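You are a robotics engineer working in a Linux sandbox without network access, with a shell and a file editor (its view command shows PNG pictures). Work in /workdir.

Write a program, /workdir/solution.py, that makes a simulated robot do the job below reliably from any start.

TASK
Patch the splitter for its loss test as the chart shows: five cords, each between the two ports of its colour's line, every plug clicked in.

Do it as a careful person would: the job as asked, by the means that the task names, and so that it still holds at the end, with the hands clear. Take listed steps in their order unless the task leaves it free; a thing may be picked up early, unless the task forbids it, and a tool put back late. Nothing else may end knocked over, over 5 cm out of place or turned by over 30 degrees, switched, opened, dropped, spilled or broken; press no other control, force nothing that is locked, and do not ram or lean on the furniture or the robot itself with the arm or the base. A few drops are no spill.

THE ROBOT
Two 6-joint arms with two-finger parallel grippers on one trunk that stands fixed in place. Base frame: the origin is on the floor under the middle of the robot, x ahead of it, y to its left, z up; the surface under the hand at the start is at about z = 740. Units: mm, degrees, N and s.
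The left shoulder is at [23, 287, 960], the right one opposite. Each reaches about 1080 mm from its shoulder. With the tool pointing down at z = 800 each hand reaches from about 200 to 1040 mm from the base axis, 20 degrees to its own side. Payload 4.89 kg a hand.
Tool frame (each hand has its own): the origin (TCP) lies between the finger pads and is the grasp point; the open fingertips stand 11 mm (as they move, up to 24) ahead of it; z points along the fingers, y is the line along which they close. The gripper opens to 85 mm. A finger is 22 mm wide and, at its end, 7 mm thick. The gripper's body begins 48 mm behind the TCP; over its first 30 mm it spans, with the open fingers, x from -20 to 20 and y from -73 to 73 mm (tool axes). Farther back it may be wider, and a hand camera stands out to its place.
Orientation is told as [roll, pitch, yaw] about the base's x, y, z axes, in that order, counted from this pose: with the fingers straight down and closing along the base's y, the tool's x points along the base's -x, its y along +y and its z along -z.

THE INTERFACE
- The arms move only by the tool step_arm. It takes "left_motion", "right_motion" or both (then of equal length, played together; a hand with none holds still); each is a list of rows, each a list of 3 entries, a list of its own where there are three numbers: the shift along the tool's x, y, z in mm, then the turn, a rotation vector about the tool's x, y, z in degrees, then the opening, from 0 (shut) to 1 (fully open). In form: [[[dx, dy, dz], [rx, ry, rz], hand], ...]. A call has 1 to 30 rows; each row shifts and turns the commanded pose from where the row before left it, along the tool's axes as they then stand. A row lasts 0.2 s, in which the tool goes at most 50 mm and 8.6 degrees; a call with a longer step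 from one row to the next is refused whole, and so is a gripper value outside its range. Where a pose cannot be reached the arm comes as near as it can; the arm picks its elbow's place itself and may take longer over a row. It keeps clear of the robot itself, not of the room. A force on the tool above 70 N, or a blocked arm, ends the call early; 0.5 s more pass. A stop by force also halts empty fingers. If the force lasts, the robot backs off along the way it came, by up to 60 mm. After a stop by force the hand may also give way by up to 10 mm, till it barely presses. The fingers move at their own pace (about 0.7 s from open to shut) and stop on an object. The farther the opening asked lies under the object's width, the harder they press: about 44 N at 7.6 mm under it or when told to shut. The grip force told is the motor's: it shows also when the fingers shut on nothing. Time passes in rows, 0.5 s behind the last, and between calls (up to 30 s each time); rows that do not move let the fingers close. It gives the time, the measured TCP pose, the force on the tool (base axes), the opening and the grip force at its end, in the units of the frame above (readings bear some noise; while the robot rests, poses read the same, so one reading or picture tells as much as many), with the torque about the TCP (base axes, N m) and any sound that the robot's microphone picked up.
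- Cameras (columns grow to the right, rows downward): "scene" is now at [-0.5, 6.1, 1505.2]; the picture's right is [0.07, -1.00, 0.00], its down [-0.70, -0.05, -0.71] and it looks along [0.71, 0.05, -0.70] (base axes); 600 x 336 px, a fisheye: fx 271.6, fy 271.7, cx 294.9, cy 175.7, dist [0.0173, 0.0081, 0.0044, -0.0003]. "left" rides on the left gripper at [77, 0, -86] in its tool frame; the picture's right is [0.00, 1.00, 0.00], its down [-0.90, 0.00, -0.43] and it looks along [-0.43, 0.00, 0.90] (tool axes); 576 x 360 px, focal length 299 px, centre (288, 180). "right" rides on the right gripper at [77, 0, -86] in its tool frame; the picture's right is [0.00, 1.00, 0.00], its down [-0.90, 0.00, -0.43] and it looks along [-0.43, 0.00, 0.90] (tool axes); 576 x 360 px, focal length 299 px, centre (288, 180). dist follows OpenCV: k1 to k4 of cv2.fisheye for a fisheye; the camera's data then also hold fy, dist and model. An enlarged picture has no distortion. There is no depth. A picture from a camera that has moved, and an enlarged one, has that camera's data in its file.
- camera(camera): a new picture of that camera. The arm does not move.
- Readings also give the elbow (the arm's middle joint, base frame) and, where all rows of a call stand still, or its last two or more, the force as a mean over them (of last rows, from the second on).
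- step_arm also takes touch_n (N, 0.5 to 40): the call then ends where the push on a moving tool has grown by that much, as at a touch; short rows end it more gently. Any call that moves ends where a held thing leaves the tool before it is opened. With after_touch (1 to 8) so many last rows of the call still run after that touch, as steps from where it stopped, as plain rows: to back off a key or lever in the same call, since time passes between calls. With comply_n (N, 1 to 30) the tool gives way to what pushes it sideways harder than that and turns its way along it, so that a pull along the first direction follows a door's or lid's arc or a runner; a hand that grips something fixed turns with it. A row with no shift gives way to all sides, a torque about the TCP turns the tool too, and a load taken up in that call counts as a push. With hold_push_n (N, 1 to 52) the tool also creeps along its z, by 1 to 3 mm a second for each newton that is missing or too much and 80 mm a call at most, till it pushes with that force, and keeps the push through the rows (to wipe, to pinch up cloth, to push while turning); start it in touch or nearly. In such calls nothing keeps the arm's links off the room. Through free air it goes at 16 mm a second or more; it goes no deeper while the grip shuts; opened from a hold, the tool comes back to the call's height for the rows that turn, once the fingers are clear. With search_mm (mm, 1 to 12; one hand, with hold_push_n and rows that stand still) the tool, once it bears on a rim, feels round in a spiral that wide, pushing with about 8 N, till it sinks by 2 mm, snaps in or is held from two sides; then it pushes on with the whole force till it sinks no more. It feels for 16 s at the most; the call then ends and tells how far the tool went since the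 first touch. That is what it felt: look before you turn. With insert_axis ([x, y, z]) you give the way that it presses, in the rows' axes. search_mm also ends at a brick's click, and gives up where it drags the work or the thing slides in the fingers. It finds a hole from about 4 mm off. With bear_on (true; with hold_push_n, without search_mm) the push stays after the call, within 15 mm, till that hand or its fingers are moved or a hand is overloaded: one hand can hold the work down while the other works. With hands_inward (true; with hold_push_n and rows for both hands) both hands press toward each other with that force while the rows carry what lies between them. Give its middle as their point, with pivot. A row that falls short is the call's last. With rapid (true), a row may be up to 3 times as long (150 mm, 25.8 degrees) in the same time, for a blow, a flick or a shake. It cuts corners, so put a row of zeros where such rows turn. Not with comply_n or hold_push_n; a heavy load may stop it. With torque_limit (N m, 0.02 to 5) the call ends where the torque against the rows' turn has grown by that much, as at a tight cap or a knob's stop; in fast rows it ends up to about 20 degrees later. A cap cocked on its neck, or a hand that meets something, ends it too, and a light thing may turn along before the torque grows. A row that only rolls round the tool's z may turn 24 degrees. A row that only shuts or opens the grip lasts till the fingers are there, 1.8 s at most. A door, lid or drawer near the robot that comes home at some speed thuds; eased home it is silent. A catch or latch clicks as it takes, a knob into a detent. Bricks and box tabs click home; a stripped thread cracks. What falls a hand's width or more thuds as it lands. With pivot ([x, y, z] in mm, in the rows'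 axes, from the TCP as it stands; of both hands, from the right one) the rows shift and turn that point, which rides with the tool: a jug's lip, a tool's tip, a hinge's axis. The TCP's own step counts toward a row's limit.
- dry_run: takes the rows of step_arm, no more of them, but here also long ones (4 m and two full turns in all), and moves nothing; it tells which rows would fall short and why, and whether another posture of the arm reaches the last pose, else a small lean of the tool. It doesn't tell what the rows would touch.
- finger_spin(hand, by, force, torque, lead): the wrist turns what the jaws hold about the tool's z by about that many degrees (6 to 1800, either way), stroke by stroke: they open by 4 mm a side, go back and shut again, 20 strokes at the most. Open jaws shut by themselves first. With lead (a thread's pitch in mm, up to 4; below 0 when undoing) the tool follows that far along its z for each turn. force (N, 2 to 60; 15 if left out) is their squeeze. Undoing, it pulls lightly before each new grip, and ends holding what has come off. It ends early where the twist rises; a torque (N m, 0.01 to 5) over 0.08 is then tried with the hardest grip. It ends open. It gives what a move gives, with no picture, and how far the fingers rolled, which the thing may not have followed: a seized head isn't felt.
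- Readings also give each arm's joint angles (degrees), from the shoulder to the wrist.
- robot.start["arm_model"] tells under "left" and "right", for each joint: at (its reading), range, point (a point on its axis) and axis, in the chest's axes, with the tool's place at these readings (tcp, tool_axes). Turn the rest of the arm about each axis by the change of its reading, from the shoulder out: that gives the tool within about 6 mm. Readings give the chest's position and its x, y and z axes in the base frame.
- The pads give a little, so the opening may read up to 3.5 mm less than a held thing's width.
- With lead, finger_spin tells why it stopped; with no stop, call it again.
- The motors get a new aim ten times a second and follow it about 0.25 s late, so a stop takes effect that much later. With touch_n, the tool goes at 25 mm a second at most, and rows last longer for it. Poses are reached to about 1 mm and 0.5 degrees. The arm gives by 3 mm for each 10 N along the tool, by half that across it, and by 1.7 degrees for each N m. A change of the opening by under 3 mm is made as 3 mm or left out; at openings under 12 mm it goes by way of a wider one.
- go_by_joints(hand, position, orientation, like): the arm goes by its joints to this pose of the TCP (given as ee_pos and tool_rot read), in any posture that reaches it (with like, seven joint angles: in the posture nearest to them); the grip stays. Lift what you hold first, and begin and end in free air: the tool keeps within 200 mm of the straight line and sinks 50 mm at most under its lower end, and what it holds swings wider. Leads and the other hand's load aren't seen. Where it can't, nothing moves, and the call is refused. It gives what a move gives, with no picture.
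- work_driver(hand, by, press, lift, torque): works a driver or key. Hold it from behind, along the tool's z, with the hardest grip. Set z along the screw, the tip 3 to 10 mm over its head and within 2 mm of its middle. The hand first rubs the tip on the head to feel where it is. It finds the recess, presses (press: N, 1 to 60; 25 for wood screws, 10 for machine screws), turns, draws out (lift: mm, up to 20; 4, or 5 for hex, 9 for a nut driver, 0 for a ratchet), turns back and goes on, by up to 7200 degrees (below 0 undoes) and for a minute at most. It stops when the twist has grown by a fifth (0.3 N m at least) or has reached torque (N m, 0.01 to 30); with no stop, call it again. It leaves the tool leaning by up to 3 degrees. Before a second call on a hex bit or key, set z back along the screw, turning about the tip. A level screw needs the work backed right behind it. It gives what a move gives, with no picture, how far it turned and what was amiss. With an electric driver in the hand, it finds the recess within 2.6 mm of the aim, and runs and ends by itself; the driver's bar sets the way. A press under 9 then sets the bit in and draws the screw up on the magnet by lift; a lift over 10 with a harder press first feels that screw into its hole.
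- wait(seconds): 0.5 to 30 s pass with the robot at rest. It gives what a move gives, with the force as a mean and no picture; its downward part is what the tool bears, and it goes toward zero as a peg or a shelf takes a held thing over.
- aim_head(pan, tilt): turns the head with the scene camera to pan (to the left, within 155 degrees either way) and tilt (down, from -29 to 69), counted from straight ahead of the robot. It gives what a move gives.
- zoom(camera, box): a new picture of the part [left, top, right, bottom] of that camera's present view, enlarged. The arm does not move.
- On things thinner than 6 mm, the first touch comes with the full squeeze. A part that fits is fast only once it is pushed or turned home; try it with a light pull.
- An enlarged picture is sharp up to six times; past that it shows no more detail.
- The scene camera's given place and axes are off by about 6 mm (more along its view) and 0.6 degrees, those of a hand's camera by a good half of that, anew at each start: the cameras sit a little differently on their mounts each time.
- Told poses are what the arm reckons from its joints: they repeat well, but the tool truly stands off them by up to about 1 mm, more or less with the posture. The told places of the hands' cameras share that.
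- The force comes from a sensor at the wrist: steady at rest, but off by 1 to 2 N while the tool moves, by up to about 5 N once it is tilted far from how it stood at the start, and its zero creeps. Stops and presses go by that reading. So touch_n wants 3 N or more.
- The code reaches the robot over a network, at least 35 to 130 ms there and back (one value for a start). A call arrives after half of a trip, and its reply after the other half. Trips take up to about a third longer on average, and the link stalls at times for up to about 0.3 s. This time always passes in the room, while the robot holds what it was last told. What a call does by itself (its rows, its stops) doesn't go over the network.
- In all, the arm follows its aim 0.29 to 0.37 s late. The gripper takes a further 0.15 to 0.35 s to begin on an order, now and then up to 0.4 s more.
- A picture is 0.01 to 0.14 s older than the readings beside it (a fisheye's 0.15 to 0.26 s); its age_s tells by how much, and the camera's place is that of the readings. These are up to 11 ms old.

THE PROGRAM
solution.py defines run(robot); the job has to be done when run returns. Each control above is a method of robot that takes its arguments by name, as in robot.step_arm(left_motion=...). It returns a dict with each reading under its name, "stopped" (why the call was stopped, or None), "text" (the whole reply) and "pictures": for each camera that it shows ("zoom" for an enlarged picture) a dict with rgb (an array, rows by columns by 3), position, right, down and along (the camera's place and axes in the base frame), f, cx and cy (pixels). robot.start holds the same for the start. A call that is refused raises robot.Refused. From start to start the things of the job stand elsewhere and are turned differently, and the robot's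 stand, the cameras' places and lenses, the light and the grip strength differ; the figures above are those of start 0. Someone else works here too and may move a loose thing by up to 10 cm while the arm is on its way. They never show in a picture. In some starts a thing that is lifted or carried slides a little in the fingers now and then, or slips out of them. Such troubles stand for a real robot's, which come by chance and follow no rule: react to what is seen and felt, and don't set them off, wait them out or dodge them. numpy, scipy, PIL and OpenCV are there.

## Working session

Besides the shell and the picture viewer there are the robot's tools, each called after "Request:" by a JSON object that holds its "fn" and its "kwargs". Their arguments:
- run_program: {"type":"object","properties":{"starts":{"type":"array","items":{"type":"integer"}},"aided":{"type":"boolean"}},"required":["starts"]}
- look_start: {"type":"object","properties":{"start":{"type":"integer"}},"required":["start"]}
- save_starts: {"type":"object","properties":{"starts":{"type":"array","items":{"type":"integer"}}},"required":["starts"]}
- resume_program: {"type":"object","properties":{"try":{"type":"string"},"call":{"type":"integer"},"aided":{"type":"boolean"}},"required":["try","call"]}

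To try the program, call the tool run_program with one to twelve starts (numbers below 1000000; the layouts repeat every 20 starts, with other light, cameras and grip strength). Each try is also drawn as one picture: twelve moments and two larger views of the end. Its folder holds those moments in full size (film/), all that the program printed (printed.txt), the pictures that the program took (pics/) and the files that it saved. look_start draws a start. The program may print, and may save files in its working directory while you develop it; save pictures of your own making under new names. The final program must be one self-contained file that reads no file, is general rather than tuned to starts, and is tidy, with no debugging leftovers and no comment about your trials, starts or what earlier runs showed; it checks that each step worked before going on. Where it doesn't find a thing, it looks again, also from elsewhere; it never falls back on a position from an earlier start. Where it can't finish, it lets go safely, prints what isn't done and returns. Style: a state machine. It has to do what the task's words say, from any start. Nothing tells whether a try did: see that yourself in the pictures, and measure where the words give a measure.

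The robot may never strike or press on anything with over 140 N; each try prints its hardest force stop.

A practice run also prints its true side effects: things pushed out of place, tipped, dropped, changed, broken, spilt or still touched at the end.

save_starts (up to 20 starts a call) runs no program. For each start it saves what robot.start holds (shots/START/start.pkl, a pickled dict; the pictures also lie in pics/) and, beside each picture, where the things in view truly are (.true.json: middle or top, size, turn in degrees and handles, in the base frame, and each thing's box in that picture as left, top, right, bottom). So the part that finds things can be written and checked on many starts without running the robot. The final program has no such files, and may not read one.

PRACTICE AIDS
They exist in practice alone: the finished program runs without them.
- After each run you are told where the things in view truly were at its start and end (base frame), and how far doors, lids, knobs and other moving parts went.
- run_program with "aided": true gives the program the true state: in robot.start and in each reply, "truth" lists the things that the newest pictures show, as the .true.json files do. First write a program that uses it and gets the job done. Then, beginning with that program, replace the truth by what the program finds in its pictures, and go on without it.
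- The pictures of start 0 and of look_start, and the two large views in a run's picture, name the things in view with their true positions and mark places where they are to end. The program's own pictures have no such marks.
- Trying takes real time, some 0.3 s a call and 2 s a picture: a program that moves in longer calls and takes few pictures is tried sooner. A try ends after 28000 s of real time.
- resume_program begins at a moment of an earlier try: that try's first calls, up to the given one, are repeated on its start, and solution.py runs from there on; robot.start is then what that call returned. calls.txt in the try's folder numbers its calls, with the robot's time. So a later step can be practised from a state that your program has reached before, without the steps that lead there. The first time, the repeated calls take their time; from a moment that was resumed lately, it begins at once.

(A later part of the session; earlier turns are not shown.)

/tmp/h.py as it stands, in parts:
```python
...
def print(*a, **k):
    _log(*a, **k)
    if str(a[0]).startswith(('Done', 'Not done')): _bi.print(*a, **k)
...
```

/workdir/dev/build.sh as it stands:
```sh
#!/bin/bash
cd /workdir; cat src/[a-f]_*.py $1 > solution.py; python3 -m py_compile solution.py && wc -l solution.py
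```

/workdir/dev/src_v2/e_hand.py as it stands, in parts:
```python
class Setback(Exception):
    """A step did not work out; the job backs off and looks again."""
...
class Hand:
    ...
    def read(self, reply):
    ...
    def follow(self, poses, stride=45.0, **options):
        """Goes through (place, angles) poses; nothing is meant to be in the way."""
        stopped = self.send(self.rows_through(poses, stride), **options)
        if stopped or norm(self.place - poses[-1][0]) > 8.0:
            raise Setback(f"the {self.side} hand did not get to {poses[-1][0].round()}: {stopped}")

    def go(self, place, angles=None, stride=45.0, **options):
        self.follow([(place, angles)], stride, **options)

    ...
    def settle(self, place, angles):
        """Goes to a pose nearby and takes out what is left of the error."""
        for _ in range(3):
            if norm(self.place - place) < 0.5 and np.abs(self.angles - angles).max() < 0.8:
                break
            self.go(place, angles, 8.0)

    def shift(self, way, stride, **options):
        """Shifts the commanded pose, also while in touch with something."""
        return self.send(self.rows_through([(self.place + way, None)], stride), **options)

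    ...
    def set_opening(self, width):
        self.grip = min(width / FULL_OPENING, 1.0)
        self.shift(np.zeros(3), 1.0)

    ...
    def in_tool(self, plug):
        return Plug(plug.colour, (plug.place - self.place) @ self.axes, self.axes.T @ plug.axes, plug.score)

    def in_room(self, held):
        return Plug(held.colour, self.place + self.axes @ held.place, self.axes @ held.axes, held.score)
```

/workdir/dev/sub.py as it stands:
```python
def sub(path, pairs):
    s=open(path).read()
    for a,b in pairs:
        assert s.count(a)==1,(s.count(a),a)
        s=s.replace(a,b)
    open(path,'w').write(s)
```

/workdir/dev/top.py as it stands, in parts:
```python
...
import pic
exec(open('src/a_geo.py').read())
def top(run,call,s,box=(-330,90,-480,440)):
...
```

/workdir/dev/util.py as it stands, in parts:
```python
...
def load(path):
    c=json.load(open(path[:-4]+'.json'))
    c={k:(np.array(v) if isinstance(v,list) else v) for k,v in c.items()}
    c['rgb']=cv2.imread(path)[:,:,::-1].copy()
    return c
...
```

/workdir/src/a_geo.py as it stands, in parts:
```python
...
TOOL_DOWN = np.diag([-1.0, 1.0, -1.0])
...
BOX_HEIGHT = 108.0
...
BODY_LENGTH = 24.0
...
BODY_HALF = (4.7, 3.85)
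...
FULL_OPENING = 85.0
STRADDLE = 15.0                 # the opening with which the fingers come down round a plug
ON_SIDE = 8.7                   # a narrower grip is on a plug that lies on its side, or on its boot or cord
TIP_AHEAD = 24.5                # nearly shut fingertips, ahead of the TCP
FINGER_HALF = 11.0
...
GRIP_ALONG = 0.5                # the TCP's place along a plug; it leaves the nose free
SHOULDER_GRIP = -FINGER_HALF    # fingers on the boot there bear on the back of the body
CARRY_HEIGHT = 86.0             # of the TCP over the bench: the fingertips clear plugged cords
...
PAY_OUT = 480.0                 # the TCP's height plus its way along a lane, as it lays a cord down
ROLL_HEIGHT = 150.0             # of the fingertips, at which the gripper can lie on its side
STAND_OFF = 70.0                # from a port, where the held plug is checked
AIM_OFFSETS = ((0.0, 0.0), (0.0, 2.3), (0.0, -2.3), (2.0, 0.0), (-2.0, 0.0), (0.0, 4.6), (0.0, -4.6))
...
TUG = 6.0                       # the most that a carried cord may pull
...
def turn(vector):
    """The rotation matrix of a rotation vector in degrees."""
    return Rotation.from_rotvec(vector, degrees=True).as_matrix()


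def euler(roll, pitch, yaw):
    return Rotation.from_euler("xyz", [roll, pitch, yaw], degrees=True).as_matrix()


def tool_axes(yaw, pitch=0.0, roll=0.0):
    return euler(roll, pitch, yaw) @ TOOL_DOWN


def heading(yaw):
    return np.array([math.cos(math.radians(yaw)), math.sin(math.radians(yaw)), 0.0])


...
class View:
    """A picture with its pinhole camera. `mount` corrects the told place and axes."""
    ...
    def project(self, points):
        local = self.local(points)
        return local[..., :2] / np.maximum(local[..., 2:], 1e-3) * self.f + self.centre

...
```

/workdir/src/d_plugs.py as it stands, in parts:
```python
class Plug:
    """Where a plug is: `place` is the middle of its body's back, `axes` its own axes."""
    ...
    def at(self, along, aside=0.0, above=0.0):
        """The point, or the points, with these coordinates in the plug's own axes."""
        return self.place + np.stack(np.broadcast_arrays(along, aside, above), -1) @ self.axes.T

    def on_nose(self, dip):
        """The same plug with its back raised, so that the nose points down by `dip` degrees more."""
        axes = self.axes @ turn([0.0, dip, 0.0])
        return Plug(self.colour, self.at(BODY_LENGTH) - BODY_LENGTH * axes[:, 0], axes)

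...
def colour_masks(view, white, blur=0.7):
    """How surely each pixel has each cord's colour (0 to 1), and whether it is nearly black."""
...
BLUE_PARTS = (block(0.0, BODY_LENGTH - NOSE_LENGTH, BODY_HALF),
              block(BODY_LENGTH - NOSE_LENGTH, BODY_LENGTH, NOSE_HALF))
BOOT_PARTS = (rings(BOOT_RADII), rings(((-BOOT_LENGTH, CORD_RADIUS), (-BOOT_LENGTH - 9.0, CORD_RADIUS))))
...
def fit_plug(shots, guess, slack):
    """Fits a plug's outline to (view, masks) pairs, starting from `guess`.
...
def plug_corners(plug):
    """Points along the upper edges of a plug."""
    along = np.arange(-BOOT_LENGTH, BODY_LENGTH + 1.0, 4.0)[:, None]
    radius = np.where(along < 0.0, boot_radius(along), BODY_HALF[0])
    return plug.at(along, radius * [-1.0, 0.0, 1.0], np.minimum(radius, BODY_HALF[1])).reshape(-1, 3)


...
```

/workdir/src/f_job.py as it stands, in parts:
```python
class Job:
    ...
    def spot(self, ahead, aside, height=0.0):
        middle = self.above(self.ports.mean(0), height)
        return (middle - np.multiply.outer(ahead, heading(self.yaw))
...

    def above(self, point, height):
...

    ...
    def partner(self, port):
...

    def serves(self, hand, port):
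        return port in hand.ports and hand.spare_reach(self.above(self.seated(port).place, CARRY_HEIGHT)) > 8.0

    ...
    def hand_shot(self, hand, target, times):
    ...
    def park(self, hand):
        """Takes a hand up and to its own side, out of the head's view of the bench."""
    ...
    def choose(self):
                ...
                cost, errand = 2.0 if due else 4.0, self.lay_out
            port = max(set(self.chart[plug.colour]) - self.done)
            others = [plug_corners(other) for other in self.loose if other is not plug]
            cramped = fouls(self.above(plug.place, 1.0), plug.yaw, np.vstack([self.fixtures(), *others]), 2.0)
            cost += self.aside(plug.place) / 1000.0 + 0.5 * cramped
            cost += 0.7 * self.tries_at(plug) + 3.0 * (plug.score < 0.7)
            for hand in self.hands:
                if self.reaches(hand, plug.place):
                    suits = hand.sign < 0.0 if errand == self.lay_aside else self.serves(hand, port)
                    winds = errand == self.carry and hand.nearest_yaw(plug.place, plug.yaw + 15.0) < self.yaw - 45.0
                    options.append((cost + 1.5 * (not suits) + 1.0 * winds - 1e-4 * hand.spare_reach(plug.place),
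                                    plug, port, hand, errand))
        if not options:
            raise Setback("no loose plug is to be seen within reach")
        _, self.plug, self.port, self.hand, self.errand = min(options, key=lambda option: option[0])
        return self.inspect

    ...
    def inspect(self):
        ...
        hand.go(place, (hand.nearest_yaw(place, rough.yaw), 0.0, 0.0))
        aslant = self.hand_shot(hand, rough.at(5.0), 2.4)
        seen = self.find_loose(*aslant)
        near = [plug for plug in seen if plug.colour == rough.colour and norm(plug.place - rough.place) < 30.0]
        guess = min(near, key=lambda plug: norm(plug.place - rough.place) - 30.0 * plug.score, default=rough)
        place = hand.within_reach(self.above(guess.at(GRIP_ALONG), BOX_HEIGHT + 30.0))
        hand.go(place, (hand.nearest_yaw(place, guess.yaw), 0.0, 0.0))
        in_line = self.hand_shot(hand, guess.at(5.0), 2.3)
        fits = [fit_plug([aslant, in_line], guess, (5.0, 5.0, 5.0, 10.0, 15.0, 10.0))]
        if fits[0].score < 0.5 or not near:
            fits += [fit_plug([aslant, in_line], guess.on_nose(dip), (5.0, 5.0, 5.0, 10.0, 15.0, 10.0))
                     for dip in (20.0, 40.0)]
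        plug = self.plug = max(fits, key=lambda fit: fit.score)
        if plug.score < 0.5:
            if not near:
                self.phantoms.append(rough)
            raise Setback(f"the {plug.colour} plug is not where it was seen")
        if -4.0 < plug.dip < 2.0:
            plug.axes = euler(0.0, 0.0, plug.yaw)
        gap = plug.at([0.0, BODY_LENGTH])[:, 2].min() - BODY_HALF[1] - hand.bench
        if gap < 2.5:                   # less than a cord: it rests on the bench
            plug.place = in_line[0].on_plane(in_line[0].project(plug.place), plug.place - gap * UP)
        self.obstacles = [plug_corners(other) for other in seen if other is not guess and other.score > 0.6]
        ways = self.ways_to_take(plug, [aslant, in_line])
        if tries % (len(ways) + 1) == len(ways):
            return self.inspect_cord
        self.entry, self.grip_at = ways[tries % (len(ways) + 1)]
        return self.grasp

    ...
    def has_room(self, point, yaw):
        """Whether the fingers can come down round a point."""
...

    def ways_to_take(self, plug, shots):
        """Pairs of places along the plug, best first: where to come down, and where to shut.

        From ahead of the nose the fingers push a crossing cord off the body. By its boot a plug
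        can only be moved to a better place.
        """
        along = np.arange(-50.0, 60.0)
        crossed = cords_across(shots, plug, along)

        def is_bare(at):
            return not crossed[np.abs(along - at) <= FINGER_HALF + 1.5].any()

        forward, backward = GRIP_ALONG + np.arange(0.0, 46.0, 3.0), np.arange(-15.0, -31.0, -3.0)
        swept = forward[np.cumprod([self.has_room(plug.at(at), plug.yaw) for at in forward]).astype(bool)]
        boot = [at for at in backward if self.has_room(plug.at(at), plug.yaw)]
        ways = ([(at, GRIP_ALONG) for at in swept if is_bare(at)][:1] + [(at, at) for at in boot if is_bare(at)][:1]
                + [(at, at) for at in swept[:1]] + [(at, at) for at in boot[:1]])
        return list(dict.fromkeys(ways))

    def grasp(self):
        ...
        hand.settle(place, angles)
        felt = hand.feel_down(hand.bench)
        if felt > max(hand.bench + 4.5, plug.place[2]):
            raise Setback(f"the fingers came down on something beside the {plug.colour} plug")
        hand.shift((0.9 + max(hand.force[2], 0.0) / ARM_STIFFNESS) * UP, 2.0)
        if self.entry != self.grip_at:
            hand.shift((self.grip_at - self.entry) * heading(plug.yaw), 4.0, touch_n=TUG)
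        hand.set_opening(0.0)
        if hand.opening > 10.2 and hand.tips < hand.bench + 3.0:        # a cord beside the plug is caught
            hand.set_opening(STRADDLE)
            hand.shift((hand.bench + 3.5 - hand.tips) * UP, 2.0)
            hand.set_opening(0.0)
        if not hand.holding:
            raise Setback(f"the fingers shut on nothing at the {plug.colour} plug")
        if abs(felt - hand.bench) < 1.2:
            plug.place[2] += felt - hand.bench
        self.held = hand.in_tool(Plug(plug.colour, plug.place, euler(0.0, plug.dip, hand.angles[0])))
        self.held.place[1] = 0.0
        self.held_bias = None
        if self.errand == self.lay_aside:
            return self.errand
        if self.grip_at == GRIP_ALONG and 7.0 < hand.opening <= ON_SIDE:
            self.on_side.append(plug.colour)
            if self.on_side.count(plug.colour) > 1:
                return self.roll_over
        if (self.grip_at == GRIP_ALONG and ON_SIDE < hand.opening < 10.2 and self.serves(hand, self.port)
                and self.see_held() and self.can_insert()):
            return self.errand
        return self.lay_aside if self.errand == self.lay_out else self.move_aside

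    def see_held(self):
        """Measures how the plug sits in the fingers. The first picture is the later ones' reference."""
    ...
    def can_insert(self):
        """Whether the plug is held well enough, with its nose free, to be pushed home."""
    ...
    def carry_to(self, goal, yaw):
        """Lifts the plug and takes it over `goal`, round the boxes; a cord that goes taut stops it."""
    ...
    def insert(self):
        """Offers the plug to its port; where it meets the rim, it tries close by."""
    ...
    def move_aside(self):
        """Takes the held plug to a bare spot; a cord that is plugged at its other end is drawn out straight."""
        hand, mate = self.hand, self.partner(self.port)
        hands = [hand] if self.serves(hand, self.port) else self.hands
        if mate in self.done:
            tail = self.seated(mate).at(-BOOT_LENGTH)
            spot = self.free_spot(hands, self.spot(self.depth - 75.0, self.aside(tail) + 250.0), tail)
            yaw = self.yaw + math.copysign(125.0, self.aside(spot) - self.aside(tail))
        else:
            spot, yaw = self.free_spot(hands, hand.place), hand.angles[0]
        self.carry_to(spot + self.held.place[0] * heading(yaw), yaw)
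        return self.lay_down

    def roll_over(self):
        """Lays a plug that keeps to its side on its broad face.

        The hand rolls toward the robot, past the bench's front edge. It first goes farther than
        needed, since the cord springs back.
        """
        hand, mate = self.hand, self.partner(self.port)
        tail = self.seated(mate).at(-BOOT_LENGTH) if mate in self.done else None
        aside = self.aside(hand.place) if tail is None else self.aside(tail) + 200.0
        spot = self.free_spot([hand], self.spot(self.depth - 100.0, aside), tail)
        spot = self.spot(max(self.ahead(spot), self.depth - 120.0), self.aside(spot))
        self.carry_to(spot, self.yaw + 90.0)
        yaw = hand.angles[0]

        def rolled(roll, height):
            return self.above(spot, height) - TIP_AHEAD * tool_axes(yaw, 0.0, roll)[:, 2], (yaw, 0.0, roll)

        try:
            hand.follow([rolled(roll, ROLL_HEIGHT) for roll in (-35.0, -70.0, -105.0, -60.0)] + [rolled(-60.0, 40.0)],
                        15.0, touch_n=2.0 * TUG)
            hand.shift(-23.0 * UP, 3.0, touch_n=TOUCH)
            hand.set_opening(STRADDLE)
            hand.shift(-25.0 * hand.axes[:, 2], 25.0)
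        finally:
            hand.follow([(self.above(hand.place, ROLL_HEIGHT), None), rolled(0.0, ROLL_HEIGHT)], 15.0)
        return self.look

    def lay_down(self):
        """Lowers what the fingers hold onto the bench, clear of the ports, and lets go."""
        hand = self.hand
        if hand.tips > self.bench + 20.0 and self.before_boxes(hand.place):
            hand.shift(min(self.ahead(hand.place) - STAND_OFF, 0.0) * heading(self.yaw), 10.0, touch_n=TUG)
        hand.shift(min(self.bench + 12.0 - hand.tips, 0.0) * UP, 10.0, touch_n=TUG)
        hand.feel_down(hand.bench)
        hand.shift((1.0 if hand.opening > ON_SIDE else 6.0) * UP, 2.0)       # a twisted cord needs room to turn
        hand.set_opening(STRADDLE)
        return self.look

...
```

```bash
cd /workdir && cp -r src dev/src_roll && cat > /tmp/e.py <<'F'
import sys; sys.path.insert(0,'dev')
from sub import sub
s=open('src/f_job.py').read()
a=s.index('    def roll_over(self):'); b=s.index('    def lay_down(self):')
s=s[:a]+'''    def hand_over(self):
        """Passes a plug that keeps to its side to the other hand, whose fingers meet its broad way."""
        giver, taker = self.hand, self.other(self.hand)
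        aside = self.aside(self.ports[[self.port, self.partner(self.port)]]).mean()
        meeting, level = self.spot(130.0, aside, MEETING_HEIGHT), (self.yaw, 0.0, 0.0)
        angles = np.array([self.yaw, 0.0, -45.0 * taker.sign])
        fingers = tool_axes(*angles)[:, 2]
        self.carry_to(meeting, self.yaw)
        try:
            giver.go(meeting, (self.yaw, 0.0, -45.0 * giver.sign), 15.0, touch_n=2.0 * TUG)
            plug = Plug(self.held.colour, giver.in_room(self.held).place, euler(angles[2], 0.0, self.yaw))
            place = plug.at(GRIP_ALONG - 1.5) - (TIP_AHEAD - BODY_HALF[1]) * fingers
            taker.set_opening(1.5 * STRADDLE)
            taker.go(place - 70.0 * fingers, angles)
            taker.go(place - 20.0 * fingers, angles, 10.0, touch_n=TUG)
            taker.settle(place - 20.0 * fingers, angles)
            taker.go(place, angles, 3.0, touch_n=TUG)
            taker.set_opening(0.0)
            if not ON_SIDE < taker.opening < ASKEW:
                raise Setback(f"the {taker.side} hand did not get hold of the {plug.colour} plug")
            self.hand, self.held = taker, taker.in_tool(plug)
            self.held.place[1] = 0.0
        finally:
            empty = self.other(self.hand)
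            empty.set_opening(1.5 * STRADDLE)
            empty.shift(-70.0 * empty.axes[:, 2], 10.0)
            self.park(empty)
            self.hand.go(meeting, level, 15.0, touch_n=2.0 * TUG)
        return self.errand if self.see_held() and self.can_insert() else self.move_aside

    def topple(self):
        """Sweeps the nose out from under a plug that its cord holds upright."""
        hand, across = self.hand, heading(self.yaw + 90.0)
        nose = self.above(self.plug.at(BODY_LENGTH), TIP_AHEAD + 5.0)
        for way in (across, -across):
            if all(self.has_room(nose + step * way, self.yaw) for step in (-40.0, 25.0)):
                hand.go(self.above(nose - 40.0 * way, BOX_HEIGHT + 30.0), (self.yaw, 0.0, 0.0))
                hand.follow([(nose - 40.0 * way, None), (nose + 25.0 * way, None)], 10.0, touch_n=TUG)
                return self.look
        raise Setback(f"the {self.plug.colour} plug stands on its nose, with no room beside it")

'''+s[b:]
open('src/f_job.py','w').write(s)
sub('src/a_geo.py',[
("ROLL_HEIGHT = 150.0             # of the fingertips, at which the gripper can lie on its side\n",
 "MEETING_HEIGHT = 140.0          # of the TCP, where one hand passes a plug to the other\n"),
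("SHOULDER_GRIP = -FINGER_HALF ", "NOSE_GRIP = 25.0                # leaves room for the other hand's fingers\nSHOULDER_GRIP = -FINGER_HALF "),
("TIP_AHEAD = 24.5 ", "ASKEW = 10.2                    # a wider grip is across its corners, or has caught a cord too\nTIP_AHEAD = 24.5 "),
])
sub('src/f_job.py',[
('''    def serves(self, hand, port):''','''    def other(self, hand):
        return self.hands[hand is self.hands[0]]

    def must_pass(self, colour):
        """Whether a plug keeps turning on its side, so that only a second hand can take it the right way."""
        return self.on_side.count(colour) > 1

    def serves(self, hand, port):'''),
('''                    suits = hand.sign < 0.0 if errand == self.lay_aside else self.serves(hand, port)
''','''                    server = self.other(hand) if self.must_pass(plug.colour) else hand
                    suits = hand.sign < 0.0 if errand == self.lay_aside else self.serves(server, port)
'''),
('''        fits = [fit_plug([aslant, in_line], guess, (5.0, 5.0, 5.0, 10.0, 15.0, 10.0))]
        if fits[0].score < 0.5 or not near:
            fits += [fit_plug([aslant, in_line], guess.on_nose(dip), (5.0, 5.0, 5.0, 10.0, 15.0, 10.0))
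                     for dip in (20.0, 40.0)]
        plug = self.plug = max(fits, key=lambda fit: fit.score)
        if plug.score < 0.5:
            if not near:
                self.phantoms.append(rough)
            raise Setback(f"the {plug.colour} plug is not where it was seen")
''','''        for dip, least in ((0.0, 0.5 if near else 0.7), (40.0, 0.7), (80.0, 0.7)):
            plug = self.plug = fit_plug([aslant, in_line], guess.on_nose(dip), (5.0, 5.0, 5.0, 10.0, 15.0, 10.0))
            if plug.score >= least:
                break
        else:
            if not near:
                self.phantoms.append(rough)
            raise Setback(f"the {plug.colour} plug is not where it was seen")
        self.obstacles = [plug_corners(other) for other in seen if other is not guess and other.score > 0.6]
        if plug.dip > 50.0:
            return self.topple
'''),
('''        self.obstacles = [plug_corners(other) for other in seen if other is not guess and other.score > 0.6]
        ways = self.ways_to_take(plug, [aslant, in_line])
''','''        to_pass = (self.must_pass(plug.colour) and self.errand != self.lay_aside
                   and self.serves(self.other(hand), self.port))
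        ways = self.ways_to_take(plug, [aslant, in_line], NOSE_GRIP if to_pass else GRIP_ALONG)
'''),
('''    def ways_to_take(self, plug, shots):''','''    def ways_to_take(self, plug, shots, grip):'''),
('''        forward, backward = GRIP_ALONG + np.arange(0.0, 46.0, 3.0), np''','''        forward, backward = np.arange(grip, 46.0, 3.0), np'''),
('''        ways = ([(at, GRIP_ALONG) for at''','''        ways = ([(at, grip) for at'''),
('''        if hand.opening > 10.2 and hand.tips < hand.bench + 3.0:        # a cord beside the plug is caught
''','''        if hand.opening > ASKEW and hand.tips < hand.bench + 3.0:       # a cord beside the plug is caught
'''),
('''        if self.grip_at == GRIP_ALONG and 7.0 < hand.opening <= ON_SIDE:
            self.on_side.append(plug.colour)
            if self.on_side.count(plug.colour) > 1:
                return self.roll_over
        if (self.grip_at == GRIP_ALONG and ON_SIDE < hand.opening < 10.2 and self.serves(hand, self.port)
                and self.see_held() and self.can_insert()):
            return self.errand
''','''        if self.grip_at >= GRIP_ALONG and ON_SIDE - 1.5 < hand.opening <= ON_SIDE:
            self.on_side.append(plug.colour)
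            if self.grip_at == NOSE_GRIP:
                return self.hand_over
        elif self.grip_at >= GRIP_ALONG and ON_SIDE < hand.opening < ASKEW:
            self.on_side.clear()
            if self.grip_at == GRIP_ALONG and self.serves(hand, self.port) and self.see_held() and self.can_insert():
                return self.errand
'''),
('''        hands = [hand] if self.serves(hand, self.port) else self.hands
''','''        hands = [hand] if self.serves(hand, self.port) and not self.on_side else self.hands
'''),
])
F
python3 /tmp/e.py && sed -i "s/_wrap('roll_over'.*/_wrap('hand_over', lambda s: print('  PASS', _last['n']), lambda s, o: print('  passed', _last['n'], o and o.__name__, s.hand.side, s.hand.opening, _r(s.hand.place, 0)))\n_wrap('topple', None, lambda s, o: print('  TOPPLED', _last['n'], o and o.__name__))/" dev/mkres.sh && cat dev/mkres.sh && dev/mkres.sh 032_start154/state_0057.pkl 274 "job.done={9,5,8}; job.parked={'blue','green'}"
```

```text
#!/bin/bash
# mkres.sh pkl base 'python prep lines'
cd /workdir; cat dev/hook.py > /tmp/h.py
cat >> /tmp/h.py <<F
_RESUME='/workdir/runs/$1'; _BASE=$2
_wrap('hand_over', lambda s: print('  PASS', _last['n']), lambda s, o: print('  passed', _last['n'], o and o.__name__, s.hand.side, s.hand.opening, _r(s.hand.place, 0)))
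_wrap('topple', None, lambda s, o: print('  TOPPLED', _last['n'], o and o.__name__))
def _PREP(job):
    job.hand = job.hands[1]
    $3
    job.clicked = set(job.done)
F
dev/build.sh /tmp/h.py
1809 solution.py
```

Request:
{"fn": "resume_program", "kwargs": {"try": "031_start154", "call": 274, "aided": true}}

```text
start 154: the program ran to its end; ended at 2179 s after 701 calls; force stops 0; side effects: none; picture: runs/036_start154/film.png
truly, at the start (base frame, mm): yellow test cord middle [657.0, 78.0, 742.0]; yellow cord plug middle [730.0, 173.0, 744.0], turned -53.0 degrees; yellow cord plug middle [763.0, 131.0, 744.0], turned -52.0 degrees; blue test cord middle [614.0, -30.0, 742.0]; blue cord plug middle [733.0, -24.0, 744.0], turned -100.0 degrees; blue cord plug middle [724.0, -75.0, 744.0], turned -100.0 degrees; orange test cord middle [635.0, 266.0, 742.0]; orange cord plug middle [743.0, 307.0, 744.0], turned -82.0 degrees; orange cord plug middle [751.0, 256.0, 744.0], turned -82.0 degrees; green test cord middle [581.0, -143.0, 742.0]; green cord plug middle [692.0, -110.0, 744.0], turned -86.0 degrees; green cord plug middle [696.0, -161.0, 744.0], turned -86.0 degrees; brown test cord middle [652.0, 64.0, 744.0]; brown cord plug middle [767.0, 92.0, 744.0], turned -90.0 degrees; brown cord plug middle [764.0, 39.0, 744.0], turned -89.0 degrees
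truly, at the end (base frame, mm): yellow test cord middle [725.0, 176.0, 764.0]; yellow cord plug middle [832.0, 122.0, 788.0], turned 90.0 degrees; yellow cord plug middle [832.0, 250.0, 788.0], turned 90.0 degrees; blue test cord middle [732.0, -33.0, 761.0]; blue cord plug middle [832.0, -132.0, 788.0], turned -90.0 degrees; orange test cord middle [736.0, -64.0, 761.0]; orange cord plug middle [832.0, 42.0, 788.0], turned -90.0 degrees; orange cord plug middle [832.0, -164.0, 788.0], turned -90.0 degrees; green test cord middle [789.0, -58.0, 780.0]; green cord plug middle [832.0, -196.0, 788.0], turned -90.0 degrees; brown test cord middle [736.0, -128.0, 760.0]; brown cord plug middle [832.0, -228.0, 788.0], turned -90.0 degrees; teal sample bobbin middle [680.0, -525.0, 758.0], turned 180.0 degrees; white sample bobbin middle [680.0, -605.0, 758.0], turned 180.0 degrees; brown sample bobbin middle [765.0, -525.0, 758.0], turned 180.0 degrees; folded blue t-shirt middle [606.0, 759.0, 788.0], turned -90.0 degrees
Done: all five cords are patched.
```

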